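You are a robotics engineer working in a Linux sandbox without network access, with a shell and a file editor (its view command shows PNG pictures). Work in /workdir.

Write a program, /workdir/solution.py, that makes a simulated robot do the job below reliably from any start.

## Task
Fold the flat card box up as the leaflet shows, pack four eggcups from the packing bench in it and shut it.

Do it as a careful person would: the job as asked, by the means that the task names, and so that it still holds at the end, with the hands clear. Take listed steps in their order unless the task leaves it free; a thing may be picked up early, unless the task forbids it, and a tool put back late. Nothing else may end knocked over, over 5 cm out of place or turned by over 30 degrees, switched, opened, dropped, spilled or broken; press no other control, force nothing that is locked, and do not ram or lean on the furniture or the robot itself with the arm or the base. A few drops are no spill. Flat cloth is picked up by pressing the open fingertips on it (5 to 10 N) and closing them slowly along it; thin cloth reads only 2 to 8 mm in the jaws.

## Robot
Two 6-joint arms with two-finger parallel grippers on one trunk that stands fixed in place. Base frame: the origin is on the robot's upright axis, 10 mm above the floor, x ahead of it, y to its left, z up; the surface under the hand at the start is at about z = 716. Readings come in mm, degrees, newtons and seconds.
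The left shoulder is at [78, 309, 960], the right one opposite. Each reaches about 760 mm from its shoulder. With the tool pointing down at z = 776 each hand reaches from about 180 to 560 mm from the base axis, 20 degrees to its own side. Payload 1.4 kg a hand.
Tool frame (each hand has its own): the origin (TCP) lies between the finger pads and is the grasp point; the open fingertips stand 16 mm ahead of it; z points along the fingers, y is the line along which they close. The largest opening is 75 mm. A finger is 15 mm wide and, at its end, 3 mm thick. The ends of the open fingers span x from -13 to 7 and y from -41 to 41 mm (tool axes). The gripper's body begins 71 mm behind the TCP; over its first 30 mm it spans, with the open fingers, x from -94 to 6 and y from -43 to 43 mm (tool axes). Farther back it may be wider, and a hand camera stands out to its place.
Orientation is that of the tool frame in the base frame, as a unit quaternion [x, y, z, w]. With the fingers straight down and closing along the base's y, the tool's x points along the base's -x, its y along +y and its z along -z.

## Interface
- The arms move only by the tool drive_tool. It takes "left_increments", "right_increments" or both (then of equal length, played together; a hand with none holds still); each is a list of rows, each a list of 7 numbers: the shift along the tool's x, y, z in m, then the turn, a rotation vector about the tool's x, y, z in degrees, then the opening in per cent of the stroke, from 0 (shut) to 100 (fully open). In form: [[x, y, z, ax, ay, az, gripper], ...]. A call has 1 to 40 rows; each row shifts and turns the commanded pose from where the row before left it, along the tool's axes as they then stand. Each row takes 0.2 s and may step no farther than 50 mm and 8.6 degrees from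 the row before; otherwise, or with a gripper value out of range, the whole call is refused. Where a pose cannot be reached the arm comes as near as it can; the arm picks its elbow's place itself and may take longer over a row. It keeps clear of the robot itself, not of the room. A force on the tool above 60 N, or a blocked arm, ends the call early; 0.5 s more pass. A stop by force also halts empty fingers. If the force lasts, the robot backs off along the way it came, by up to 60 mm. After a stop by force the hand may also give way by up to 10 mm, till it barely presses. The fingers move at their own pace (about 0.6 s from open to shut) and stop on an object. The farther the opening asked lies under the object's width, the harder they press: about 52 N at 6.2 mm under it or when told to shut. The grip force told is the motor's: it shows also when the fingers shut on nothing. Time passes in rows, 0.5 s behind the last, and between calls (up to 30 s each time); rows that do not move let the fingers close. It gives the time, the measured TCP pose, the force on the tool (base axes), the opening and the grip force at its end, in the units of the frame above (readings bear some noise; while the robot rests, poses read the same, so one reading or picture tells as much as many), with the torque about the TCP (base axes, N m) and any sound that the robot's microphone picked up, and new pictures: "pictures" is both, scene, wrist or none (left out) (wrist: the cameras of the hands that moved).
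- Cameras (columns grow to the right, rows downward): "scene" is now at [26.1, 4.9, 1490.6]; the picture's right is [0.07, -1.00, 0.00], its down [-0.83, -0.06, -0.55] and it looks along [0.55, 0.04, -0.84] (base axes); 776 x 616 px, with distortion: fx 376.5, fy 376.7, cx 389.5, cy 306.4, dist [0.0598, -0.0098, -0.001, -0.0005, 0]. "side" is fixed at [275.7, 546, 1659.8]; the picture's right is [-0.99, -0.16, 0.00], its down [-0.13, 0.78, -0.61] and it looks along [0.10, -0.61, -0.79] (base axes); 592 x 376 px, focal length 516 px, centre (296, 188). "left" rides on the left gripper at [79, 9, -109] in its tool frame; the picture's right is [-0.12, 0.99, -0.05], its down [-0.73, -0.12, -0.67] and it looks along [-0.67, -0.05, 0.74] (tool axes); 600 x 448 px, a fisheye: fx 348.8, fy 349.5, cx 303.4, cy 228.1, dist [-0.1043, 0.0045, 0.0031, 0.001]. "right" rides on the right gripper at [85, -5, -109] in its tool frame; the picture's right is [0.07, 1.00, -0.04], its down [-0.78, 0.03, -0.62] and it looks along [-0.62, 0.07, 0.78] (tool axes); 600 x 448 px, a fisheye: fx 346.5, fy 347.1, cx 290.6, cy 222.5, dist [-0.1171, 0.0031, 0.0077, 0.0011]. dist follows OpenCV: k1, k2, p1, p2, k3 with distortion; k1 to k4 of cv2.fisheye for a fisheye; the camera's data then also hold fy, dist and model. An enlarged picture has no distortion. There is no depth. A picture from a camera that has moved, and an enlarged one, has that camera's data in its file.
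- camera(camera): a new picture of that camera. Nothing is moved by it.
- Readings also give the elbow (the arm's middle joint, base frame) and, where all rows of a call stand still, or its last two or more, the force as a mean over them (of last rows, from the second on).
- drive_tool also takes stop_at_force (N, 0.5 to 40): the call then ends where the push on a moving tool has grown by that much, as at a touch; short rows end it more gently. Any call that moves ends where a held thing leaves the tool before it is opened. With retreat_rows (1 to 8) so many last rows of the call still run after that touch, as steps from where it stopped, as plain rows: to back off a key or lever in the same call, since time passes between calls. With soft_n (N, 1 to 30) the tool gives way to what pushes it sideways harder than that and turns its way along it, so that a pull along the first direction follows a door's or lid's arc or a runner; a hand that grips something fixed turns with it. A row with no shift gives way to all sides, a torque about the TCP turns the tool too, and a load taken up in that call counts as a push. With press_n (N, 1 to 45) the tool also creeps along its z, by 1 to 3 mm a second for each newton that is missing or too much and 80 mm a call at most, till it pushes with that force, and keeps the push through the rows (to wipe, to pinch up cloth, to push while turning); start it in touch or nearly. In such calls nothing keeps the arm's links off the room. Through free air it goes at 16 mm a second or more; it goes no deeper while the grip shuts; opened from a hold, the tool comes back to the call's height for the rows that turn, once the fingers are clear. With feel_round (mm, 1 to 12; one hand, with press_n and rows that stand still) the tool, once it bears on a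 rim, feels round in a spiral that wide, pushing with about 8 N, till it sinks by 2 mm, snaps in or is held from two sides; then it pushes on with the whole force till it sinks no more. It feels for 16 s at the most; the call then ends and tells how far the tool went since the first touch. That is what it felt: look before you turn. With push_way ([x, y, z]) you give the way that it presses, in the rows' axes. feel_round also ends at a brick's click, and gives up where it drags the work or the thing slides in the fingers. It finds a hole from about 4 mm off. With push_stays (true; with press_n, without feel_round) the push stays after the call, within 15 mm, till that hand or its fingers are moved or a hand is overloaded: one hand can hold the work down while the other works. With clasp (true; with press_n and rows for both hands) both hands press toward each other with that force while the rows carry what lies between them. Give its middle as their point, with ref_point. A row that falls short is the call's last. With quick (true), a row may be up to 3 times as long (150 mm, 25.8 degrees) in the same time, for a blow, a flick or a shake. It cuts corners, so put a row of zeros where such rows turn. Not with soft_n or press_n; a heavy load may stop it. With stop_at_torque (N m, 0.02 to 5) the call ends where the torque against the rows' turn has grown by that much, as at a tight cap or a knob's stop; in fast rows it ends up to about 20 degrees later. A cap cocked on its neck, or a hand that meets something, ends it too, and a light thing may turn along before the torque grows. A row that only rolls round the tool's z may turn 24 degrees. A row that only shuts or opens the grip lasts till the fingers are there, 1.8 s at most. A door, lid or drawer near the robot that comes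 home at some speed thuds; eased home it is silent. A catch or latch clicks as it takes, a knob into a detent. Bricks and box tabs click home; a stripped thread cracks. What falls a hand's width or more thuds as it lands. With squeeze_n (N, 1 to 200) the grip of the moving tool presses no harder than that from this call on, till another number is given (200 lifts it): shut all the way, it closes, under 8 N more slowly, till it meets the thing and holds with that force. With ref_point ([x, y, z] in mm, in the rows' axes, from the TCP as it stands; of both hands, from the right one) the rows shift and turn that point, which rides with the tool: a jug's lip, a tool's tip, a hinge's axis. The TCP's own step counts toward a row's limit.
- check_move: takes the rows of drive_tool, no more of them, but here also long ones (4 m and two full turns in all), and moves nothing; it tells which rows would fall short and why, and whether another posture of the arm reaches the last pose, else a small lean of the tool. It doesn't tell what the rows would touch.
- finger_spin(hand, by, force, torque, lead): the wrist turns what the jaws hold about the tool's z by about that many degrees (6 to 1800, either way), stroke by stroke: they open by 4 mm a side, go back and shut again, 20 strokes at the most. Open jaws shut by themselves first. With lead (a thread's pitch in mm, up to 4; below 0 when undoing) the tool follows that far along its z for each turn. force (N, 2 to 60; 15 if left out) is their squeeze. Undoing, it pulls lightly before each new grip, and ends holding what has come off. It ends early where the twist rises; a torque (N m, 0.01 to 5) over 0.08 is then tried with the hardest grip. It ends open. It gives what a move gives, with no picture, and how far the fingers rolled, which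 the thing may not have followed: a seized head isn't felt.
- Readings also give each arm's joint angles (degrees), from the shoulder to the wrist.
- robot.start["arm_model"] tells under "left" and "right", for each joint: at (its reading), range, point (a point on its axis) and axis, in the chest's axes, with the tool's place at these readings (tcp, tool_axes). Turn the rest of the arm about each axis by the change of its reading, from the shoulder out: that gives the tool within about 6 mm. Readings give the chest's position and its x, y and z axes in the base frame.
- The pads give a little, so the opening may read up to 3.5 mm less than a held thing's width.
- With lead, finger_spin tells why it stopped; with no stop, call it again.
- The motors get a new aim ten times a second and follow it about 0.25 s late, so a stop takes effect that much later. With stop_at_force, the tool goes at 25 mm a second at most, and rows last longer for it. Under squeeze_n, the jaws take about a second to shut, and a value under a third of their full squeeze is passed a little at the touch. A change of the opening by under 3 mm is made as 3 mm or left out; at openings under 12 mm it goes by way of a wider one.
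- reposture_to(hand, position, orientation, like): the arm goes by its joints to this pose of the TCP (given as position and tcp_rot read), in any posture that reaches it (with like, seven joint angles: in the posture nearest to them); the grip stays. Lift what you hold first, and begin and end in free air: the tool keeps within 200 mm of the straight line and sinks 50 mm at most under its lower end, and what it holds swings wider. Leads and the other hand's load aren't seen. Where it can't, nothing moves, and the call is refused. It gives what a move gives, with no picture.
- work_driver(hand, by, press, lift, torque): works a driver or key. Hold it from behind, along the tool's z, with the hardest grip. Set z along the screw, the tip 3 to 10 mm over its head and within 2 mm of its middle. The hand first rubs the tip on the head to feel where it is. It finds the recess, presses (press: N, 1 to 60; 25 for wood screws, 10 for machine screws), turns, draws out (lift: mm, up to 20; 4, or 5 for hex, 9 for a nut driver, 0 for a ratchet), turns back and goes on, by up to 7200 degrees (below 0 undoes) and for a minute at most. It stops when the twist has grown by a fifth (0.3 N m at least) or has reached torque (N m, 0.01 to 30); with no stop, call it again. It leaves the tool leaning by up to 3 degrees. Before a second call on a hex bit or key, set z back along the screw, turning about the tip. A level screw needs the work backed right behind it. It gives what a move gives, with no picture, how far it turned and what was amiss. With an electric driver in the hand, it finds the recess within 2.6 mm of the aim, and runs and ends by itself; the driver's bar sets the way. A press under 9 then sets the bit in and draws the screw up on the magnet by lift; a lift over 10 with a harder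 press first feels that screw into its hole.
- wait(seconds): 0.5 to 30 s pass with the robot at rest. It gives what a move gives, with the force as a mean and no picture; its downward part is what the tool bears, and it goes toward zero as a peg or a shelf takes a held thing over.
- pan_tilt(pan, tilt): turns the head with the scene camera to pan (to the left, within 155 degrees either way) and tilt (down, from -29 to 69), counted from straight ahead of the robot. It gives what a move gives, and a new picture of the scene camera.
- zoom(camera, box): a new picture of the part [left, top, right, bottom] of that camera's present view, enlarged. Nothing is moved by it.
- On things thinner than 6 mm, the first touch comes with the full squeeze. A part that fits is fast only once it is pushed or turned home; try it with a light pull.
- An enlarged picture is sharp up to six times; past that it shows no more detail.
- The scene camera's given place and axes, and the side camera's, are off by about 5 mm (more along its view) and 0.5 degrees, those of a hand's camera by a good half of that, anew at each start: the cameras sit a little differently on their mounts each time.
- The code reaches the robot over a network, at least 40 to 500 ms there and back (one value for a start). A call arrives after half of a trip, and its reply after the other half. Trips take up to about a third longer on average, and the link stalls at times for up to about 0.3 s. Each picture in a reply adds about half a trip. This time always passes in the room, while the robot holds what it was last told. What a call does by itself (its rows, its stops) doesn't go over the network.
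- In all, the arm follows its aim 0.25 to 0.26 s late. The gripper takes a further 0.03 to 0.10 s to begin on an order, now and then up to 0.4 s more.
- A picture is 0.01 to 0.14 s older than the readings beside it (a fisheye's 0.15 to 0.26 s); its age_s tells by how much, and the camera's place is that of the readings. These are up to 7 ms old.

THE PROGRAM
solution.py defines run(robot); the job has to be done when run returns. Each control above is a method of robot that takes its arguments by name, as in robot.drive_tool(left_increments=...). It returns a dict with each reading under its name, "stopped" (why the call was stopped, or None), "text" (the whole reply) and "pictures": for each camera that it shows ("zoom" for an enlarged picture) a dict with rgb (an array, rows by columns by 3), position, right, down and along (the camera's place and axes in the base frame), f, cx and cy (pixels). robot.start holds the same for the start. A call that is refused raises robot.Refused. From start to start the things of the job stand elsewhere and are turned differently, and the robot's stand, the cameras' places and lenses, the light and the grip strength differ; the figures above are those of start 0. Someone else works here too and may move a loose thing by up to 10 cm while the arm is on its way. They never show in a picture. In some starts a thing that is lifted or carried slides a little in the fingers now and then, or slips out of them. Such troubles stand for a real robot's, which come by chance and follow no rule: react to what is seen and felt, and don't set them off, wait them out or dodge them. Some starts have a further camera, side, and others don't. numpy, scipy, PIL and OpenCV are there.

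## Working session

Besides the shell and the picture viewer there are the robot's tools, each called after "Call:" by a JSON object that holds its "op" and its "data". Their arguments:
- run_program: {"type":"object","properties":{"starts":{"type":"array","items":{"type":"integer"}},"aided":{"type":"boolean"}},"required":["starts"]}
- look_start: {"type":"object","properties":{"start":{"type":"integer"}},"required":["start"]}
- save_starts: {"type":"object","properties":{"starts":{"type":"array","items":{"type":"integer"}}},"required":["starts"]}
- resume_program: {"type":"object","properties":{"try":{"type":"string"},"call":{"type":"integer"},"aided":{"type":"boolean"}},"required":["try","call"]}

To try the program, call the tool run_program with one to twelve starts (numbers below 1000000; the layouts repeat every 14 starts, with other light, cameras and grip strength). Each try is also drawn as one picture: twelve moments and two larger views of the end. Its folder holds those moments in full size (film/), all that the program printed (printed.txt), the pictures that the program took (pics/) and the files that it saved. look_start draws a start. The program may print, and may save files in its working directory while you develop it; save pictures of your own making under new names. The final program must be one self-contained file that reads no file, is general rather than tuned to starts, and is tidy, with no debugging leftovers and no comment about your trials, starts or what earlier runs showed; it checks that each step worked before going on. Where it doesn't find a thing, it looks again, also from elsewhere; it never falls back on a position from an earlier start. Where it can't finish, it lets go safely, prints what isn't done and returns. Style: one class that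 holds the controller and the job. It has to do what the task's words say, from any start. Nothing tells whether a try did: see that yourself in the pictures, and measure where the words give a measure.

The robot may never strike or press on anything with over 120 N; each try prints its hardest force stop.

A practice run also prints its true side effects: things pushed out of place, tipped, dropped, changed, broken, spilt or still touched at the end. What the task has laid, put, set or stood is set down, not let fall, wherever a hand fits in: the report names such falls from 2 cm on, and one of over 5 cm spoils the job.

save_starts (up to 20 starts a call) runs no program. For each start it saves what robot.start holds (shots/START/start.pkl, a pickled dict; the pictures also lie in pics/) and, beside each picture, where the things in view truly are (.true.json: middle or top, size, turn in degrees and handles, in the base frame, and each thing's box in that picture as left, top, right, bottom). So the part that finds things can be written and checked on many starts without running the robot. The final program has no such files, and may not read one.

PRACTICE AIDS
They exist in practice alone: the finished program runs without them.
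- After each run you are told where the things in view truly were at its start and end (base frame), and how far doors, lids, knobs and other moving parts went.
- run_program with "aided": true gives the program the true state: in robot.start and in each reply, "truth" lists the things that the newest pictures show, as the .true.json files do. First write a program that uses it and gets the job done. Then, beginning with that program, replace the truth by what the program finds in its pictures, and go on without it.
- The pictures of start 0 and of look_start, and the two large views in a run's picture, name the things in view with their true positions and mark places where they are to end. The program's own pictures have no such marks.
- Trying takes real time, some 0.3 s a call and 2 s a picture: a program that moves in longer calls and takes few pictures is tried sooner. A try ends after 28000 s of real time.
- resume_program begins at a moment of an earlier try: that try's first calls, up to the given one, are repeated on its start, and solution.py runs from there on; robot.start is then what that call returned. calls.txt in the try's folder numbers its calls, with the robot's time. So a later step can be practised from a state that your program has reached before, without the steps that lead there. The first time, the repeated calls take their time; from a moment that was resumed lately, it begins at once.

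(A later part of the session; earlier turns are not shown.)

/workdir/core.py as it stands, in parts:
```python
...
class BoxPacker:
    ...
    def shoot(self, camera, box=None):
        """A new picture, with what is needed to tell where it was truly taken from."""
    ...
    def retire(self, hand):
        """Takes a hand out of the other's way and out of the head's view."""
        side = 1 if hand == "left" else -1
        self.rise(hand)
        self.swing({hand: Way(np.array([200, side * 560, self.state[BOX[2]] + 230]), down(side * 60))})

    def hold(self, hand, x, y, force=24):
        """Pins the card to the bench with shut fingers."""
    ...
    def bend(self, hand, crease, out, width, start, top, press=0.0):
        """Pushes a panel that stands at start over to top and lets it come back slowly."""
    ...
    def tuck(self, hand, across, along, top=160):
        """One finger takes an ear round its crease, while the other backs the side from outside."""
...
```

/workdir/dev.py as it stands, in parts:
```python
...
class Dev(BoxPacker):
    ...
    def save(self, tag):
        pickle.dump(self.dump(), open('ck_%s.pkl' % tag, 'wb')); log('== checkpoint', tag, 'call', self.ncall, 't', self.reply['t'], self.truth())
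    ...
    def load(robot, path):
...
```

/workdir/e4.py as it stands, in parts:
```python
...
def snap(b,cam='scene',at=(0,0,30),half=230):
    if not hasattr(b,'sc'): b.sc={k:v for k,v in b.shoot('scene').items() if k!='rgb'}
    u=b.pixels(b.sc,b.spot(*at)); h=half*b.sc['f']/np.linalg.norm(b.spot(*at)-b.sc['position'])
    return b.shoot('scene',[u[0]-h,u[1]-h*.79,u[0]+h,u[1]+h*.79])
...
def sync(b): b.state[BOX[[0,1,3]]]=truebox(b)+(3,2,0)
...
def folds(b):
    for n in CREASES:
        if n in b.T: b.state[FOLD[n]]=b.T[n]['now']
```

```bash
cd /workdir && cat dev.py e4.py e5.py build.sh dry.py lg.sh show.sh ed.py; ls runs; ls runs/034_start4
```

```text
import pickle, os, time, traceback
np.set_printoptions(precision=1, suppress=True, linewidth=200)
LOG = open('log.txt', 'a')
def log(*a): print(*a, file=LOG, flush=True)
NAMES = {'left side': 'far side', 'right side': 'near side', 'front wall': 'front', 'wall top': 'rim', 'inner wall': 'inner', 'back wall': 'back', 'lid': 'lid', 'lid flap': 'flap',
         'left front ear': 'far front ear', 'right front ear': 'near front ear', 'left back ear': 'far back ear', 'right back ear': 'near back ear', 'left lid wing': 'far wing', 'right lid wing': 'near wing'}
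def short(n): return ''.join(w[0] for w in n.split()).upper() if ' ' in n else n
class Dev(BoxPacker):
    ncall = 0; npic = 0
    def call(self, control, **k):
        self.ncall += 1
        r = BoxPacker.call(self, control, **k)
        self.note(r)
        for line in r['text'].split('\n'):
            if not line.startswith(('t:', 'left_', 'right_', 'chest', 'head', 'left joints', 'right joints')) and control not in ('camera', 'zoom'): log('   >>', self.ncall, line[:300])
        return r
    def note(self, r):
        if not hasattr(self, 'T'): self.T = {}
        self.fresh = set()
        for t in r.get('truth', []):
            if t['name'].startswith('flat'):
                n = NAMES.get(t['name'][14:], t['name'][14:]); self.T[n] = t; self.fresh.add(n)
    def truth(self, *names):
        if '' not in self.T: return ''
        b = self.T['']
        return 'T[%d %d %d %d t%d] ' % (*b['centre'], b['yaw'] % 360 - 180, b['tilt']) + ' '.join('%s=%.1f%s' % (short(n), self.T[n]['now'], '' if n in self.fresh else '?') for n in (names or CREASES) if n in self.T and (names or abs(self.T[n]['now']) > 1))
    def choose(self, hand, options, ways, *a):
        o = BoxPacker.choose(self, hand, options, ways, *a)
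        log('   choose', hand, o if not isinstance(o, np.ndarray) else 'yaw %.0f lean %.0f toward %.0f' % (bearing(np.cross(o[:, 1], EZ) - o[:, 0]), np.degrees(np.arccos(-o[2, 2])), bearing(o[:, 2])), 'room %.0f' % self.margin(hand, ways(o), self.obstacles()), ' '.join('%s%.0f' % p for p in zip(('joint', 'elbow', 'bench', 'box', 'trunk', 'arm'), self.rooms) if p[1] < 12))
        return o
    def fit(self, p):
        r = BoxPacker.fit(self, p)
        log('   fit', self.ncall, p['camera'], r, self.state[BOX], 'jit', self.last[3] * [1, 1, 1, 10, 10, 10] if r[0] else '')
        return r
    def gauge_mount(self, hand):
        BoxPacker.gauge_mount(self, hand); log('   mount', hand, self.state[MOUNT[hand]])
    def hold(self, hand, *a):
        BoxPacker.hold(self, hand, *a); log('   hold', self.force[hand][2].round(), self.strain(hand))
    def tell(self, tag, hand, *names):
        log(self.ncall, tag, hand[0], self.local(self.tip(hand)[0]), 'F', turn(-self.state[BOX[3]] * EZ) @ self.felt(hand), self.truth(*names))
    watch = (); tags = ()
    def pad(self, tag, hand, crease, out, side=1):
        if self.watch and tag.split()[0] in self.tags: self.shoot(hand)
        q = self.joints(hand); L = self.levers(hand, q); Wr = np.linalg.solve(L / STIFFNESS[:, None], self.strain(hand) - self.slack_slopes(hand, q) @ self.slack[hand][0])
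        p, A = self.tip(hand); o = heading(out + self.state[BOX[3]])
        p = self.local(p + A[:, 1] * np.sign(A[:, 1] @ o) * side * self.reply[hand + '_opening'] / 2 - A[:, 0] * np.clip(60 * A[2, 0], -7, 6)) - np.r_[crease, 0]; F = self.felt(hand)
        log(self.ncall, tag, 'u %.1f v %.0f z %.1f Fu %.1f Fv %.1f Fz %.1f' % (p @ heading(out), p @ heading(out + 90), p[2], F @ o, F @ np.cross(EZ, o), F[2]), 'g %.1f %.0f' % (self.reply[hand + '_opening'], self.reply[hand + '_grasp_force']), self.truth(*self.watch) if self.fresh else '')
    def shoot(self, camera, box=None):
        p = BoxPacker.shoot(self, camera, box)
        cv2.imwrite('p%03d_%s.jpg' % (self.ncall, camera), p['rgb'][..., ::-1], [1, 92])
        pickle.dump((dict(p, rgb=cv2.imencode('.png', p['rgb'])[1]), self.dump()), open('p%03d.pkl' % self.ncall, 'wb'))
        return p
    def dump(self): return {k: ({a: b for a, b in v.items() if a != 'pictures'} if k == 'reply' else v) for k, v in self.__dict__.items() if k not in ('robot', 'last')}
    def save(self, tag):
        pickle.dump(self.dump(), open('ck_%s.pkl' % tag, 'wb')); log('== checkpoint', tag, 'call', self.ncall, 't', self.reply['t'], self.truth())
    @staticmethod
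    def load(robot, path):
        b = Dev.__new__(Dev); b.__dict__.update(pickle.load(open(path, 'rb'))); b.robot = robot
        if 'lag' in b.__dict__:
            import glob
            b.slack = {h: SLACK for h in HANDS}; seen = set(); b.lead = {h: b.lead[h] / b.lag[h] for h in HANDS}; del b.lag
            for f in sorted(glob.glob(os.path.dirname(path) + '/p*.pkl')):
                c = Dev.__new__(Dev); c.__dict__.update(pickle.load(open(f, 'rb'))[1]); c.slack = b.slack
                for h in HANDS:
                    k = (h, *c.goal[h].round()); c.lead[h] = np.sign(c.lead[h])
                    if c.ncall < 128 and k not in seen: seen.add(k); c.gauge_slack(h)
            for h in HANDS: log(10 * b.slack[h][0])
        return b
    def play(self, tracks, **o):
        n = len(next(iter(tracks.values()))); g = 999; tg = 999
        for k in list(range(0, n, 3)) + [n - 1]:
            B = [self.balls(h, *(tracks[h][k][:2] if h in tracks else (self.goal[h], self.grip[h]))) for h in HANDS]
            g = min(g, self.gap(*B)); tg = min(tg, *map(self.trunk_gap, B))
        if g < 15 or tg < 12: log('   !! gap %.0f trunk %.0f' % (g, tg))
        BoxPacker.play(self, tracks, **o)
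def run(robot):
    try: main(robot)
    except Exception: log(traceback.format_exc(limit=-4))
def W(b,x,y,z,yaw,lean=0,toward=0,g=None,F=(0,0,0),at=(0,0,0)):
    th=b.state[BOX[3]]
    return Way(b.spot(x,y,z),down(yaw+th,lean,toward+th),g,np.r_[turn(th*EZ)@np.array(F,float),turn(th*EZ)@np.cross(at,F)])
def snap(b,cam='scene',at=(0,0,30),half=230):
    if not hasattr(b,'sc'): b.sc={k:v for k,v in b.shoot('scene').items() if k!='rgb'}
    u=b.pixels(b.sc,b.spot(*at)); h=half*b.sc['f']/np.linalg.norm(b.spot(*at)-b.sc['position'])
    return b.shoot('scene',[u[0]-h,u[1]-h*.79,u[0]+h,u[1]+h*.79])
def side(b,at=(0,0,30),half=130):
    P=b.robot.start['pictures']['side'] if 'side' in b.robot.start.get('pictures',{}) else pickle.load(open('/workdir/shots/4/start.pkl','rb'))['pictures']['side']
    v=np.array([P['right'],P['down'],P['along']])@(b.spot(*at)-P['position']); u=project(P,v); h=half*P['f']/v[2]; box=[int(x) for x in (u[0]-h,u[1]-h*.63,u[0]+h,u[1]+h*.63)]
    r=b.call('camera',camera='side')['pictures']['side'] if box is None else b.call('zoom',camera='side',box=box)['pictures']['zoom']
    cv2.imwrite('p%03d_side.jpg'%b.ncall,r['rgb'][...,::-1])
def truebox(b):
    T=b.T; M={'near side':(-81.5,0),'far side':(81.5,0),'front':(0,86.5),'back':(0,-86.5)}
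    ks=[k for k in M if k in b.fresh]
    A=np.array([M[k] for k in ks]+[(0,0)]);B=np.array([T[k]['pivot'][:2] for k in ks]+[T['']['centre'][:2]])
    a=A-A.mean(0);c=B-B.mean(0); th=np.degrees(np.arctan2(np.sum(a[:,0]*c[:,1]-a[:,1]*c[:,0]),np.sum(a*c))) if len(ks)>1 else T['']['yaw']%360-180
    return np.r_[B.mean(0)-turn(th*EZ)[:2,:2]@A.mean(0),th]
def sync(b): b.state[BOX[[0,1,3]]]=truebox(b)+(3,2,0)
def look(b):
    for n in CREASES:
        if n in b.T: b.state[FOLD[n]]=b.T[n]['now']
    b.forget(BOX[[0,1,3]],(6,6,2)); BoxPacker.fit(b,b.overview())
def folds(b):
    for n in CREASES:
        if n in b.T: b.state[FOLD[n]]=b.T[n]['now']
def main(robot):
    b=Dev.load(robot,'/workdir/runs/033_start4/ck_d.pkl')
    b.watch=('front','rim','inner','far side','far front ear','near side','near front ear')
    b.roll_front(); b.rise('left'); b.shoot('right')
    b.save('e')
#!/bin/bash
cd /workdir; cat src/[a-y]_*.py dev.py $1 > solution.py; cat src/[a-y]_*.py > core.py; python3 -c "import ast;ast.parse(open('solution.py').read())"
"""dry run of solution.py with an ideal arm and no vision"""
import os,sys,pickle,numpy as np
os.makedirs('/workdir/tmp/dry',exist_ok=True); os.chdir('/workdir/tmp/dry'); open('log.txt','w').close(); sys.path.insert(0,'/workdir')
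import solution as S
from scipy.spatial.transform import Rotation
start=pickle.load(open('/workdir/shots/4/start.pkl','rb'))
class Any(dict):
    def __missing__(s,k): return {'now':20.}
def call(b,control,**k):
    b.ncall+=1; r=dict(start,stopped=None); b.T=Any(); b.fresh=set()
    if hasattr(b,'goal'):
      for h in S.HANDS:
        t,A=b.chain(h,b.goal[h])[:2]; r[h+'_position']=t; r[h+'_tcp_rot']=Rotation.from_matrix(A).as_quat(); r[h+'_joint angles']=np.insert(b.goal[h],2,0); r[h+'_opening']=b.grip[h]
    r['pictures']=dict(start['pictures'],zoom=start['pictures']['scene']); b.reply=r; return r
S.Dev.call=call; S.Dev.shoot=S.BoxPacker.shoot; S.Dev.fit=S.BoxPacker.fit=lambda b,p,*a,**k:(100,100); S.Dev.tell=lambda *a:0; S.Dev.save=lambda *a:0; S.truebox=lambda b:b.state[S.BOX[[0,1,3]]]; S.folds=S.sync=S.look=lambda *a,**k:0
class R: start=start
S.run(R); print(open('log.txt').read())
#!/bin/bash
cd /workdir; d=$(ls -d runs/${1:-}* | tail -1); cat $d/log.txt | tr -s ' ' | sed 's/\[ /[/g; s/ \]/]/g'; date +%T
#!/bin/bash
# show.sh [cols] [scale] [glob]: log of the last run + montage of its pictures
cd /workdir; d=$(ls -d runs/* | tail -1); cat $d/log.txt; python3 mont.py tmp/a.png ${1:-3} ${2:-0.7} $(ls $d/p${3:-*}.jpg)
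def sub(f,a,b):
    s=open(f).read(); assert a in s,(f,a); open(f,'w').write(s.replace(a,b))
002_start0
003_start0
004_start4
005_start4
006_start4
007_start4
008_start4
009_start4
010_start4
011_start4
012_start4
013_start4
014_start4
015_start4
016_start4
017_start4
018_start4
019_start4
020_start4
021_start4
022_start4
023_start4
024_start4
025_start4
026_start4
027_start4
028_start4
029_start4
030_start4
031_start4
032_start4
033_start4
034_start4
calls.txt
ck_e.pkl
film
film.png
log.txt
p276.pkl
p276_right.jpg
p278.pkl
p278_right.jpg
p280.pkl
p280_right.jpg
p282.pkl
p282_right.jpg
p284.pkl
p284_right.jpg
p288.pkl
p288_right.jpg
pics
printed.txt
solution.py
```

```bash
cd /workdir && ./lg.sh 034; ./lg.sh 033; ./lg.sh 032; ls tmp; ls runs/034_start4/film
```

```text
 choose left 10 room 7 box7
273 f40 u 50.8 v 3 z 69.8 Fu -1.5 Fv -0.3 Fz 0.2 g 0.0 39 T[402 -18 718 -1 t0] front=37.0 rim=10.6 inner=35.0 FS=81.4 FFE=79.8 NS=67.5 NFE=86.7
274 f88 u -23.9 v 1 z 87.8 Fu -1.1 Fv -0.1 Fz 0.4 g 0.0 38 T[402 -18 718 -1 t0] front=90.2 rim=8.5 inner=30.4 FS=81.4 FFE=90.4 NS=67.5 NFE=95.0
275 r 68 u -41.2 v -1 z 75.0 Fu -1.1 Fv -0.2 Fz -4.0 g 32.8 0 T[402 -18 718 -1 t0] front=93.1 rim=18.0 inner=47.4 FS=81.4 FFE=113.2 NS=69.7 NFE=108.1
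277 r 96 u -47.8 v -1 z 69.1 Fu 1.0 Fv -0.9 Fz -9.3 g 57.1 1 T[402 -18 718 -1 t0] front=94.5 rim=19.5 inner=54.2 FS=81.2 FFE=128.4 NS=72.2 NFE=113.8
279 r 124 u -49.9 v -1 z 64.6 Fu 2.1 Fv -1.9 Fz -13.2 g 41.5 1 T[402 -18 718 -1 t0] front=96.5 rim=18.6 inner=59.6 FS=80.9 FFE=146.9 NS=74.8 NFE=119.0
281 r 152 u -40.6 v -2 z 63.1 Fu 0.4 Fv -2.8 Fz -16.1 g 26.7 1 T[402 -18 718 -1 t0] front=96.0 rim=20.8 inner=59.9 FS=80.7 FFE=140.8 NS=75.8 NFE=120.5
283 r 180 u -25.1 v -2 z 61.4 Fu -0.0 Fv -2.9 Fz -16.1 g 10.4 0 T[402 -18 718 -1 t0] front=95.6 rim=26.1 inner=56.1 FS=80.6 FFE=137.1 NS=76.7 NFE=122.2
285 shut u -15.3 v -3 z 60.5 Fu -0.4 Fv -2.6 Fz -15.9 g 0.0 35 T[402 -18 718 -1 t0] front=95.6 rim=29.1 inner=53.7 FS=80.6 FFE=137.0 NS=77.2 NFE=123.9
286 open u -25.1 v -3 z 59.3 Fu -0.8 Fv -2.3 Fz -15.0 g 29.8 0 T[402 -19 718 -1 t0] front=94.4 rim=30.9 inner=57.5 FS=80.6 FFE=124.4 NS=80.1 NFE=122.2
== checkpoint e call 288 t 599.4 T[402 -19 718 -1 t0] front=86.1 rim=17.3 inner=36.8 flap=21.5? FS=80.6 FFE=88.8 FBE=78.5 FW=22.4? NS=74.7 NFE=88.4 NBE=82.7 NW=18.7?
18:12:59
[-0.2 8.8 4.6 9.2 15.8 -4.8] [-80.2 93.8 -80.1]
 choose right yaw 90 lean 30 toward 90 room 13 
238 90 u -37.8 v -19 z 26.3 Fu 0.7 Fv 1.4 Fz -2.2 g 53.2 0 T[393 -17 718 -3 t0] FS=78.9 FBE=84.0
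239 top u -11.6 v 13 z 25.0 Fu 0.1 Fv 1.8 Fz -2.0 g 16.1 1 T[393 -17 718 -3 t0] FS=74.0 FBE=161.8
240 off u -35.6 v -36 z 21.9 Fu -0.0 Fv -0.1 Fz -0.2 g 48.0 0 T[393 -17 718 -3 t0] FS=70.0 FBE=83.8
 choose right yaw 90 lean 30 toward 90 room 14 
245 90 u -42.3 v 17 z 27.9 Fu 0.5 Fv -1.3 Fz -2.3 g 50.7 0 T[393 -17 718 -3 t0] NS=84.8 NBE=84.1
246 top u -13.5 v -15 z 21.4 Fu 0.1 Fv -1.1 Fz -1.4 g 16.6 1 T[393 -17 718 -3 t0] NS=78.2 NBE=160.7
247 off u -29.6 v 35 z 23.4 Fu 0.0 Fv -0.0 Fz -0.4 g 48.2 0 T[393 -17 718 -3 t0] NS=70.7 NBE=82.9
 hold -24.0 [-0.2 7.3 3. 9.4 12.2 -3.]
 choose left yaw -90 lean 30 toward -90 room 14 
257 90 u -37.4 v 21 z 25.6 Fu 0.5 Fv -1.5 Fz -2.1 g 50.6 0 T[402 -18 718 -1 t0] FS=81.3 FFE=80.3
258 top u -14.2 v -12 z 23.3 Fu 0.2 Fv -1.6 Fz -2.1 g 16.4 1 T[402 -18 718 -1 t0] FS=81.7 FFE=154.5
259 off u -31.5 v 35 z 21.0 Fu -0.0 Fv -0.0 Fz 0.0 g 47.5 0 T[402 -18 718 -1 t0] FS=81.8 FFE=79.8
 choose left yaw -90 lean 30 toward -90 room 14 
264 90 u -41.8 v -17 z 27.3 Fu 0.8 Fv 0.5 Fz 0.4 g 50.3 0 T[402 -18 718 -1 t0] NS=83.4 NFE=84.7
265 top u -7.4 v 9 z 22.7 Fu -0.8 Fv 2.7 Fz -4.8 g 16.2 2 T[402 -18 718 -1 t0] NS=67.5 NFE=166.0
266 off u -32.8 v -34 z 22.4 Fu 0.4 Fv -0.3 Fz 0.3 g 47.8 0 T[402 -18 718 -1 t0] NS=67.5 NFE=86.7
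== checkpoint d call 270 t 571.4 T[402 -18 718 -1 t0] rim=2.1 inner=19.0 flap=21.5? FS=81.4 FFE=79.8 FBE=78.8 FW=22.4? NS=67.5 NFE=86.7 NBE=82.7 NW=18.7?
18:12:59
 choose right (1, 0, 0) room 10 elbow11
210 pinch u 50.2 v -1 z -4.7 Fu -0.5 Fv 0.2 Fz -30.6 g 60.2 13 T[400 -16 718 -3 t0] FS=0.1
211 a 20 u 47.2 v -0 z 11.9 Fu -1.6 Fv 0.1 Fz -28.4 g 59.1 7 T[400 -16 718 -3 t0] FS=19.1
212 a 52 u 33.2 v 0 z 34.3 Fu -4.9 Fv -0.1 Fz -26.9 g 51.7 6 T[399 -16 718 -3 t0] FS=47.5
214 off u 51.3 v -0 z 55.3 Fu -0.3 Fv 0.0 Fz 0.6 g 74.8 0 T[393 -17 718 -3 t0] FS=20.1
 choose right (1, 30, -40) room 14 
222 torque 145 u -1.5 v -42 z 39.6 Fu -4.3 Fv 0.7 Fz -2.6 g 50.1 2 T[393 -17 718 -3 t0] FS=92.8 FFE=0.0
223 torque 176 u -6.4 v -42 z 38.7 Fu -4.9 Fv 0.2 Fz -1.5 g 50.1 2 T[393 -17 718 -3 t0] FS=100.3 FFE=0.0
224 bent u -26.0 v -41 z 25.2 Fu -3.8 Fv -0.6 Fz -11.3 g 50.1 2 T[393 -17 718 -3 t0] FS=139.4 FFE=-9.5
225 off u 19.6 v -40 z 33.7 Fu -0.2 Fv -0.5 Fz 0.7 g 49.7 0 T[393 -17 718 -3 t0] FS=74.3 FFE=-1.4
 choose right (-1, 30, -40) room 14 
230 torque 145 u -3.1 v 42 z 39.2 Fu -4.5 Fv -0.5 Fz -3.2 g 50.1 2 T[393 -17 718 -3 t0] NS=96.7 NFE=-0.0
231 torque 169 u -5.9 v 41 z 39.2 Fu -4.9 Fv -0.8 Fz -3.9 g 50.1 2 T[393 -17 718 -3 t0] NS=100.9 NFE=-0.0
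232 bent u -29.5 v 40 z 26.6 Fu -3.0 Fv -0.8 Fz -14.9 g 50.1 2 T[393 -17 718 -3 t0] NS=140.8 NFE=-12.3
233 off u 22.9 v 41 z 32.5 Fu 0.1 Fv 0.5 Fz 0.9 g 49.7 0 T[393 -17 718 -3 t0] NS=74.1 NFE=-1.1
== checkpoint c call 235 t 496.1 T[393 -17 718 -3 t0] rim=2.1 inner=19.0 flap=21.5? FS=74.3 FFE=-1.4 FBE=-1.4 FW=22.4? NS=74.0 NFE=-1.1 NBE=-1.1 NW=18.7?
 >> 241 stops so far: 1
 >> 241 stopped in row 9 (left hand): the arm was blocked (hand on something outside); the commanded pose is now the measured one
Traceback (most recent call last):
 File "solution.py", line 727, in hold
 self.move({hand: [self.way((x, y, THICK + 3), axes, 0, (0, 0, -share * force))
 ~~~~~~~~~^^^^^^^^^^^^^^^^^^^^^^^^^^^^^^^^^^^^^^^^^^^^^^^^^^^^^^^^^^^^^^^^^^^^^
 File "solution.py", line 399, in move
 self.play(tracks, **options)
 ~~~~~~~~~^^^^^^^^^^^^^^^^^^^
 File "solution.py", line 941, in play
 BoxPacker.play(self, tracks, **o)
 ~~~~~~~~~~~~~~^^^^^^^^^^^^^^^^^^^
 File "solution.py", line 372, in play
 raise RuntimeError(f"a move was cut short: {trouble}")
RuntimeError: a move was cut short: stopped in row 9 (left hand): the arm was blocked (hand on something outside); the commanded pose is now the measured one

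18:12:59
a.png
b.png
c.png
dry
e_act_old.py
o.txt
00_496s.png
01_496s.png
02_524s.png
03_524s.png
04_524s.png
05_552s.png
06_552s.png
07_581s.png
08_581s.png
09_581s.png
10_600s.png
11_600s.png
```

View /workdir/runs/034_start4/film.png

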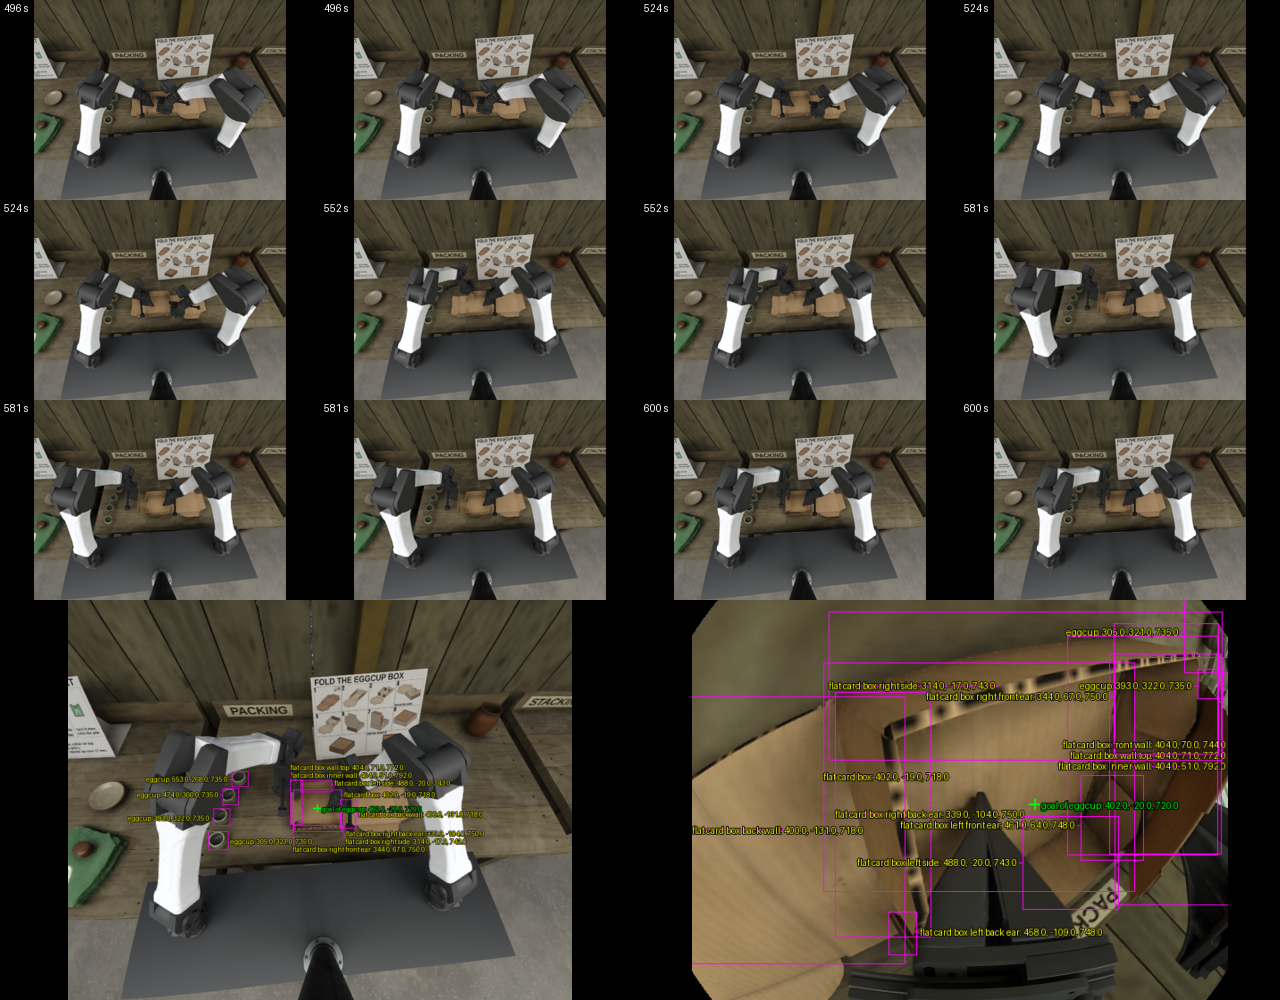

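```bash
cd /workdir && python3 -c "
import pickle
d=pickle.load(open('runs/034_start4/ck_e.pkl','rb'))
for k,v in d['T'].items(): print(k,{a:b for a,b in v.items() if a not in ('name','box','pixels')})
" | cut -c1-420; cat runs/034_start4/printed.txt | head -20
```

```text
 {'centre': [402.0, -19.0, 718.0], 'size': [163.0, 173.0, 3.0], 'yaw': 179.0, 'tilt': 0, 'foot_top_z': [717.0, 720.0]}
inside {'top': [402.0, -20.0, 720.0], 'size': [136.0, 136.0], 'yaw': 179.0}
near side {'centre': [314.0, -17.0, 743.0], 'moves': 'turns', 'axis': [0.02, 1.0, 0.0], 'pivot': [321.0, -17.0, 718.0], 'now': 74.7, 'shut_open': [90.0, 0.0]}
inner {'centre': [404.0, 51.0, 792.0], 'handles': [[404.0, 37.0, 803.0]], 'moves': 'turns', 'axis': [1.0, -0.02, 0.0], 'pivot': [404.0, 70.0, 776.0], 'now': 36.8, 'shut_open': [90.0, 0.0]}
rim {'centre': [404.0, 71.0, 772.0], 'moves': 'turns', 'axis': [1.0, -0.02, 0.0], 'pivot': [404.0, 71.0, 769.0], 'now': 17.3, 'shut_open': [90.0, 0.0]}
near back ear {'centre': [339.0, -104.0, 750.0], 'handles': [[361.0, -107.0, 752.0]], 'moves': 'turns', 'axis': [-0.26, 0.01, 0.96], 'pivot': [312.0, -100.0, 743.0], 'now': 82.7, 'shut_open': [90.0, 0.0]}
back {'centre': [400.0, -131.0, 718.0], 'moves': 'turns', 'axis': [-1.0, 0.02, 0.0], 'pivot': [400.0, -105.0, 718.0], 'now': 0.0, 'shut_open': [90.0, 0.0]}
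near front ear {'centre': [344.0, 67.0, 750.0], 'handles': [[367.0, 67.0, 752.0]], 'moves': 'turns', 'axis': [0.26, -0.01, -0.96], 'pivot': [316.0, 67.0, 743.0], 'now': 88.4, 'shut_open': [90.0, 0.0]}
front {'centre': [404.0, 70.0, 744.0], 'moves': 'turns', 'axis': [1.0, -0.02, 0.0], 'pivot': [404.0, 68.0, 718.0], 'now': 86.1, 'shut_open': [90.0, 0.0]}
far side {'centre': [488.0, -20.0, 743.0], 'moves': 'turns', 'axis': [-0.02, -1.0, 0.0], 'pivot': [484.0, -20.0, 718.0], 'now': 80.6, 'shut_open': [90.0, 0.0]}
far back ear {'centre': [458.0, -109.0, 748.0], 'handles': [[435.0, -113.0, 741.0]], 'moves': 'turns', 'axis': [-0.16, 0.0, -0.99], 'pivot': [486.0, -104.0, 744.0], 'now': 78.5, 'shut_open': [90.0, 0.0]}
far front ear {'centre': [461.0, 64.0, 748.0], 'handles': [[437.0, 65.0, 742.0]], 'moves': 'turns', 'axis': [0.16, 0.0, 0.99], 'pivot': [490.0, 63.0, 744.0], 'now': 88.8, 'shut_open': [90.0, 0.0]}
near wing {'centre': [288.0, -236.0, 724.0], 'handles': [[273.0, -247.0, 729.0]], 'moves': 'turns', 'axis': [0.05, 1.0, 0.0], 'pivot': [306.0, -233.0, 718.0], 'now': 18.7, 'shut_open': [90.0, 0.0]}
flap {'centre': [379.0, -338.0, 726.0], 'handles': [[378.0, -351.0, 731.0]], 'moves': 'turns', 'axis': [-1.0, 0.05, 0.0], 'pivot': [380.0, -318.0, 718.0], 'now': 21.5, 'shut_open': [90.0, 0.0]}
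lid {'centre': [397.0, -238.0, 718.0], 'moves': 'turns', 'axis': [-1.0, 0.02, 0.0], 'pivot': [399.0, -156.0, 718.0], 'now': -0.0, 'shut_open': [90.0, 0.0]}
far wing {'centre': [478.0, -245.0, 726.0], 'handles': [[492.0, -257.0, 731.0]], 'moves': 'turns', 'axis': [-0.05, -1.0, 0.0], 'pivot': [460.0, -241.0, 718.0], 'now': 22.4, 'shut_open': [90.0, 0.0]}
```

```bash
cd /workdir && for r in 021 031 032 033; do echo "--- $r"; sed -n '/^def main/,$p' runs/${r}_start4/solution.py; done
```

```text
--- 021
def main(robot):
    b=Dev(robot)
    b.call('pan_tilt',pan=-5,tilt=62)
    b.gauge_friction()
    for h in HANDS: b.retire(h)
    p=b.shoot('scene'); b.find_blank(p); b.fit(p); b.scene=dict(p,rgb=None); b.fit(b.overview())
    b.visit('right',b.way((0,-60,40),down(30,10,30),75)); b.gauge_mount('right')
    b.calibrate('right',[(0,-60),(40,0),(0,-160)]); b.retire('right')
    b.calibrate('left',[(0,180),(60,180),(-60,180)])
    z=b.state[BOX[2]]; d=b.state[BOX[:2]]-(351.2,-161)
    for c,p in (((448,103),(480,300)),((316,134),(400,320)),((532,34),(560,270)),((262,31),(310,320))):
        b.carry('left',np.r_[c+d,z],np.r_[p,z])
    b.retire('left')
    b.drag('right',(0,-60),(400,0,0)); b.retire('right')
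    b.forget(BOX[[0,1,3]],(15,15,4)); b.fit(b.overview())
    for h,S in (('right',[(0,-300),(-80,-220),(80,-220),(100,-60),(100,60),(0,60),(-100,60),(-100,-60),(0,-140),(0,-300)]),('left',[(0,160),(-100,100),(-100,-20),(0,-160),(100,-60),(100,60),(100,120),(0,60),(0,-80),(0,160)])):
        s=1 if h=='right' else -1
        b.visit(h,b.way((0,-s*60,40),down(s*60,20,s*60),75)); b.gauge_mount(h)
        b.calibrate(h,S); b.retire(h)
    log(b.state[ARM['left']][:15],b.state[ARM['right']][:15],b.state[MOUNT['scene']]); log(truebox(b))
    b.save('a')
    for h in HANDS:
        s=1 if h=='right' else -1
        for x,y,A in ((0,0,down(s*45,15,s*45)),(60,-40,down(s*0,35,s*45)),(-60,40,down(s*95,35,s*95)),(0,-160,down(s*70,25,s*70))):
            b.visit(h,b.way((x,y,20),A,0)); o=[]
            for N in (3,6,12,24):
                b.move({h:[b.way((x,y,5),A,0,(0,0,-N))]*2},5); p,R=b.tip(h)
                C=np.array([p+R@[i,j,0] for i in (-6,7) for j in (-3,3)]); o.append(C[:,2].min()-b.state[BOX[2]]-3)
            log(h,x,y,b.local(p),np.array(o))
            b.move({h:[b.way((x,y,12),A,0)]*2},5); p,R=b.tip(h); C=np.array([p+R@[i,j,0] for i in (-6,7) for j in (-3,3)])
            u=b.pixels(b.scene,p); pic=b.shoot('scene',np.tile(u,2)+(-50,-40,50,40)); im=pic['rgb'][...,::-1].copy()
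            for u in b.pixels(pic,C): cv2.circle(im,tuple(np.int32(u.round())),1,(0,0,255),-1)
            cv2.imwrite('p%03d_tip.jpg'%b.ncall,im[208:408,288:488])
        b.retire(h)
--- 031
def main(robot):
    b=Dev.load(robot,'/workdir/runs/021_start4/ck_a.pkl')
    for h,name,c,out,w,S in (('right','near side',(-81.5,-30),180,50.2,9),('right','far side',(81.5,-85),0,50.2,7),('right','far wing',(77,-230),0,41.6,9),('right','near wing',(-77,-230),180,41.6,11),('right','flap',(0,-299),-90,40,7),('left','inner',(0,138),90,53.4,9)):
        b.watch=(name,) if h=='right' else ('front','rim','inner')
        if h=='left': b.retire('right')
        b.prise(h,c,out,w,S); b.rise(h); look(b)
    b.save('b')
--- 032
def main(robot):
    b=Dev.load(robot,'/workdir/runs/031_start4/ck_b.pkl')
    b.retire('left'); b.watch=('far side',)
    b.prise('right',(81.5,-70),0,50.2); b.rise('right'); b.shoot('right'); sync(b)
    b.hold('left',0,30,30)
    for name,c,out in (('far side',(81.5,0),0),('near side',(-81.5,0),180)):
        b.watch=(name,name[:-4]+'front ear')
        b.bend('right',c,out,50.2,20,145,8); b.shoot('right'); sync(b); folds(b)
    b.save('c')
    b.retire('right'); b.hold('left',0,-190,30)
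    for name,c,out,w in (('far wing',(77,-235),0,41.6),('near wing',(-77,-235),180,41.6),('flap',(0,-299),-90,40)):
        b.watch=(name,)
        b.bend('right',c,out,w,20,172,4); b.shoot('right'); folds(b)
    b.save('d'); snap(b)
--- 033
def main(robot):
    b=Dev.load(robot,'/workdir/runs/032_start4/ck_c.pkl'); log(b.strain('left'), b.aim['left'][0]-b.read_pose('left')[0])
    for h,al,e in (('right',-1,'back'),('left',1,'front')):
        if h=='left': b.retire('left'); b.hold('right',0,-30,24)
        for s,n in ((1,'far'),(-1,'near')):
            b.watch=(n+' side',n+' '+e+' ear')
            b.tuck(h,s,al); b.shoot(h); sync(b); folds(b)
    snap(b); b.save('d')
```

```bash
cd /workdir && cat > e5.py <<'E'
def main(robot):
    b=Dev.load(robot,'/workdir/runs/032_start4/ck_c.pkl'); b.tags=('bent','off')
    for name,c,out,P in (('far side',(81.5,20),0,(16,16,24)),('near side',(-81.5,20),180,(28,28))):
        b.watch=(name,name[:-4]+'front ear',name[:-4]+'back ear')
        for p in P:
            b.bend('right',c,out,50.2,70,168,p); folds(b)
    b.save('c2'); b.tags=()
    for h,al,e in (('right',-1,'back'),('left',1,'front')):
        if h=='left': b.retire('left'); b.shoot('right'); sync(b); b.hold('right',-8,-15,24)
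        for s,n in ((1,'far'),(-1,'near')):
            b.watch=(n+' side',n+' '+e+' ear')
            b.tuck(h,s,al); b.shoot(h); sync(b); folds(b)
    snap(b); b.save('d')
E
./build.sh "e4.py e5.py"
```

```text
(no output)
```

Call:
{"op": "resume_program", "data": {"try": "032_start4", "call": 235, "aided": true}}

```text
start 4: the program ran to its end; ended at 656 s after 76 calls; force stops 0; side effects: cup box is still touched; picture: runs/035_start4/film.png
truly, at the start (base frame, mm): flat card box middle [351.0, -161.0, 718.0], turned 171.0 degrees; eggcup middle [532.0, 34.0, 735.0], turned -174.0 degrees; flat card box inside top [351.0, -163.0, 720.0], turned 171.0 degrees; eggcup middle [316.0, 134.0, 735.0], turned 69.0 degrees; eggcup middle [448.0, 103.0, 735.0], turned 138.0 degrees; eggcup middle [262.0, 31.0, 735.0], turned -32.0 degrees; flat card box right side middle [245.0, -144.0, 718.0], turned to -0.0 degrees (shut 90.0, open 0.0); flat card box inner wall middle [377.0, 7.0, 718.0], turned to -0.0 degrees (shut 90.0, open 0.0); flat card box wall top middle [373.0, -22.0, 718.0], turned to -0.0 degrees (shut 90.0, open 0.0); flat card box right back ear middle [228.0, -255.0, 718.0], turned to 0.0 degrees (shut 90.0, open 0.0); flat card box back wall middle [334.0, -272.0, 718.0], turned to -0.0 degrees (shut 90.0, open 0.0); flat card box right front ear middle [263.0, -33.0, 718.0], turned to -0.0 degrees (shut 90.0, open 0.0); flat card box front wall middle [369.0, -50.0, 718.0], turned to -0.0 degrees (shut 90.0, open 0.0); flat card box left side middle [457.0, -178.0, 718.0], turned to -0.0 degrees (shut 90.0, open 0.0); flat card box left back ear middle [440.0, -288.0, 718.0], turned to 0.0 degrees (shut 90.0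, open 0.0); flat card box left front ear middle [474.0, -66.0, 718.0], turned to -0.0 degrees (shut 90.0, open 0.0)
truly, at the end (base frame, mm): flat card box middle [413.0, -2.0, 718.0], turned -168.0 degrees; eggcup middle [474.0, 300.0, 735.0], turned 165.0 degrees; flat card box inside top [413.0, -4.0, 720.0], turned -168.0 degrees; eggcup middle [393.0, 322.0, 735.0], turned 106.0 degrees; eggcup middle [553.0, 268.0, 735.0], turned -147.0 degrees; eggcup middle [305.0, 321.0, 735.0], turned 25.0 degrees; flat card box right side middle [334.0, -19.0, 744.0], turned to 91.7 degrees (shut 90.0, open 0.0); flat card box right front ear middle [287.0, 64.0, 744.0], turned to -75.4 degrees (shut 90.0, open 0.0); flat card box right back ear middle [325.0, -113.0, 744.0], turned to -74.5 degrees (shut 90.0, open 0.0); flat card box back wall middle [436.0, -112.0, 718.0], turned to 0.0 degrees (shut 90.0, open 0.0); flat card box front wall middle [390.0, 108.0, 718.0], turned to 0.0 degrees (shut 90.0, open 0.0); flat card box wall top middle [384.0, 136.0, 718.0], turned to 2.1 degrees (shut 90.0, open 0.0); flat card box inner wall middle [378.0, 162.0, 727.0], turned to 19.0 degrees (shut 90.0, open 0.0); flat card box left back ear middle [489.0, -75.0, 750.0], turned to 82.1 degrees (shut 90.0, open 0.0); flat card box left side middle [498.0, 16.0, 743.0], turned to 76.1 degrees (shut 90.0, open 0.0); flat card box left front ear middle [453.0, 96.0, 750.0], turned to 80.9 degrees (shut 90.0, open 0.0)
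truly, parts that move: flat card box right side turns from 90 (shut) to 0 (open) degrees: -0 at the start, -0 to 161.6 on the way, 91.7 at the end; flat card box inner wall turns from 90 (shut) to 0 (open) degrees: -0 at the start, -0 to 19 on the way, 19 at the end; flat card box wall top turns from 90 (shut) to 0 (open) degrees: -0 at the start, -0 to 2.1 on the way, 2.1 at the end; flat card box right back ear turns from 90 (shut) to 0 (open) degrees: 0 at the start, -140 to 0 on the way, -74.5 at the end; flat card box back wall turns from 90 (shut) to 0 (open) degrees: -0 at the start, -0 to -0 on the way, 0 at the end; flat card box right front ear turns from 90 (shut) to 0 (open) degrees: -0 at the start, -140 to -0 on the way, -75.4 at the end; flat card box front wall turns from 90 (shut) to 0 (open) degrees: -0 at the start, -0 to -0 on the way, 0 at the end; flat card box left side turns from 90 (shut) to 0 (open) degrees: -0 at the start, -0 to 139.7 on the way, 76.1 at the end
```

```bash
cd /workdir && ./lg.sh
```

```text
 choose right (1, 40, -40) room 12 
238 torque 145 u -15.7 v -42 z 32.8 Fu -3.2 Fv 0.1 Fz -1.6 g 50.1 2 T[393 -17 718 -3 t0] FS=118.6 FFE=-1.4 FBE=-1.4
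240 bent u -14.7 v -40 z 14.1 Fu -3.0 Fv -0.6 Fz -18.2 g 50.2 3 T[393 -17 718 -3 t0] FS=137.9 FFE=-6.8 FBE=-6.8
242 off u 12.5 v -39 z 35.8 Fu -0.3 Fv -0.6 Fz 1.5 g 49.7 0 T[393 -17 718 -3 t0] FS=78.8 FFE=-1.3 FBE=-1.3
 choose right (1, 40, -40) room 11 
246 torque 145 u -15.6 v -43 z 30.9 Fu -3.2 Fv 0.3 Fz -1.4 g 50.1 2 T[393 -17 718 -3 t0] FS=119.8 FFE=-1.3 FBE=-1.3
248 bent u -13.3 v -40 z 13.4 Fu -3.3 Fv -0.9 Fz -17.8 g 50.3 3 T[393 -17 718 -3 t0] FS=137.5 FFE=-6.0 FBE=-6.0
250 off u 11.6 v -40 z 37.5 Fu -0.1 Fv -0.1 Fz 0.3 g 49.7 0 T[393 -17 718 -3 t0] FS=79.8 FFE=-1.3 FBE=-1.3
 choose right (1, 40, -40) room 10 box12
254 torque 145 u -16.1 v -42 z 31.8 Fu -2.8 Fv 0.2 Fz -1.1 g 50.1 1 T[393 -18 718 -3 t0] FS=119.7 FFE=-1.3 FBE=-1.3
256 bent u -14.8 v -41 z 8.3 Fu -4.0 Fv -2.9 Fz -22.3 g 50.4 4 T[393 -18 718 -3 t0] FS=139.7 FFE=-10.5 FBE=-10.5
258 off u 12.4 v -40 z 34.8 Fu -0.0 Fv 0.1 Fz -0.2 g 49.7 0 T[393 -18 718 -3 t0] FS=81.4 FFE=-1.2 FBE=-1.2
 choose right (-1, 40, -40) room 15 
262 torque 145 u -14.8 v 40 z 36.8 Fu -2.4 Fv 0.7 Fz -0.2 g 49.9 1 T[393 -18 718 -3 t0] NS=115.2 NFE=-1.1 NBE=-1.1
264 bent u -16.3 v 36 z 11.8 Fu -1.3 Fv 0.9 Fz -34.3 g 50.1 2 T[393 -18 718 -3 t0] NS=149.8 NFE=-37.2 NBE=-37.2
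266 off u 13.5 v 40 z 34.9 Fu -0.2 Fv -0.2 Fz -1.2 g 49.7 0 T[393 -18 718 -3 t0] NS=85.9 NFE=-36.1 NBE=-36.1
 choose right (-1, 40, -40) room 8 box8
270 torque 145 u -21.9 v 39 z 40.6 Fu -1.8 Fv 0.2 Fz -0.3 g 49.8 0 T[393 -18 718 -3 t0] NS=121.4 NFE=-36.1 NBE=-36.1
272 bent u -31.3 v 35 z 10.6 Fu -0.9 Fv 1.7 Fz -31.6 g 49.8 1 T[393 -18 718 -3 t0] NS=161.6 NFE=-78.9 NBE=-78.9
274 off u 12.9 v 41 z 35.0 Fu 0.2 Fv 0.3 Fz 0.6 g 49.7 0 T[393 -18 718 -3 t0] NS=91.9 NFE=-40.6 NBE=-40.6
== checkpoint c2 call 275 t 578.5 T[393 -18 718 -3 t0] rim=2.1 inner=19.0 flap=21.5? FS=81.4 FFE=-1.2 FBE=-1.2 FW=22.4? NS=91.9 NFE=-40.6 NBE=-40.6 NW=18.7?
 choose right yaw 90 lean 30 toward 90 room 12 
278 90 u -34.7 v -17 z 25.8 Fu 0.5 Fv 1.2 Fz -1.5 g 52.9 0 T[393 -18 718 -3 t0] FS=81.0 FBE=86.3
279 top u -9.1 v 12 z 26.0 Fu -0.2 Fv 2.0 Fz -2.7 g 16.2 1 T[393 -18 718 -3 t0] FS=78.0 FBE=158.3
280 off u -34.4 v -34 z 20.9 Fu 0.1 Fv -0.3 Fz 0.8 g 48.2 0 T[393 -18 718 -3 t0] FS=76.9 FBE=82.3
 choose right yaw 90 lean 30 toward 90 room 12 box12
285 90 u -34.3 v 19 z 22.7 Fu 0.0 Fv -0.6 Fz 0.2 g 50.7 0 T[393 -18 718 -3 t0] NS=88.7 NBE=-67.2
286 top u -2.9 v -1 z 18.4 Fu -1.2 Fv -4.4 Fz -5.6 g 16.6 4 T[393 -18 718 -3 t0] NS=101.6 NBE=-140.0
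287 off u -28.3 v 34 z 21.5 Fu -0.1 Fv 0.9 Fz 2.6 g 48.0 0 T[393 -18 718 -3 t0] NS=91.8 NBE=-74.7
 hold -24.0 [-0.3 7.3 2.8 11.7 12.1 -3.8]
 choose left yaw -90 lean 30 toward -90 room 12 
298 90 u -40.5 v 19 z 24.5 Fu 0.5 Fv -0.9 Fz 0.2 g 53.2 0 T[394 -18 718 -3 t0] FS=86.8 FFE=82.4
299 top u -12.4 v -11 z 26.0 Fu -0.1 Fv -1.7 Fz -1.6 g 16.5 1 T[394 -18 718 -3 t0] FS=77.3 FFE=156.1
300 off u -29.7 v 34 z 21.4 Fu -0.4 Fv 0.1 Fz 0.1 g 47.5 0 T[394 -18 718 -3 t0] FS=76.1 FFE=81.1
 choose left yaw -90 lean 30 toward -90 room 12 box12
305 90 u -36.1 v -19 z 24.2 Fu 0.3 Fv 0.7 Fz -0.4 g 50.7 0 T[394 -18 718 -3 t0] NS=89.0 NFE=-66.7
 >> 306 stopped in row 7 (left hand): the held thing left the tool; the commanded pose is now the measured one
306 top u -0.6 v 2 z 19.6 Fu 0.2 Fv -0.4 Fz 1.8 g 12.7 28 T[409 1 718 11 t0] NS=97.1 NFE=-140.0
307 off u -31.4 v -35 z 22.2 Fu 0.2 Fv -0.1 Fz -0.0 g 48.1 0 T[413 -2 718 12 t0] NS=91.7 NFE=-75.4
== checkpoint d call 311 t 655.5 T[413 -2 718 12 t0] rim=2.1 inner=19.0 flap=21.4? FS=76.1 FFE=80.9 FBE=82.1 FW=22.4? NS=91.7 NFE=-75.4 NBE=-74.5 NW=18.6?
18:25:30
```

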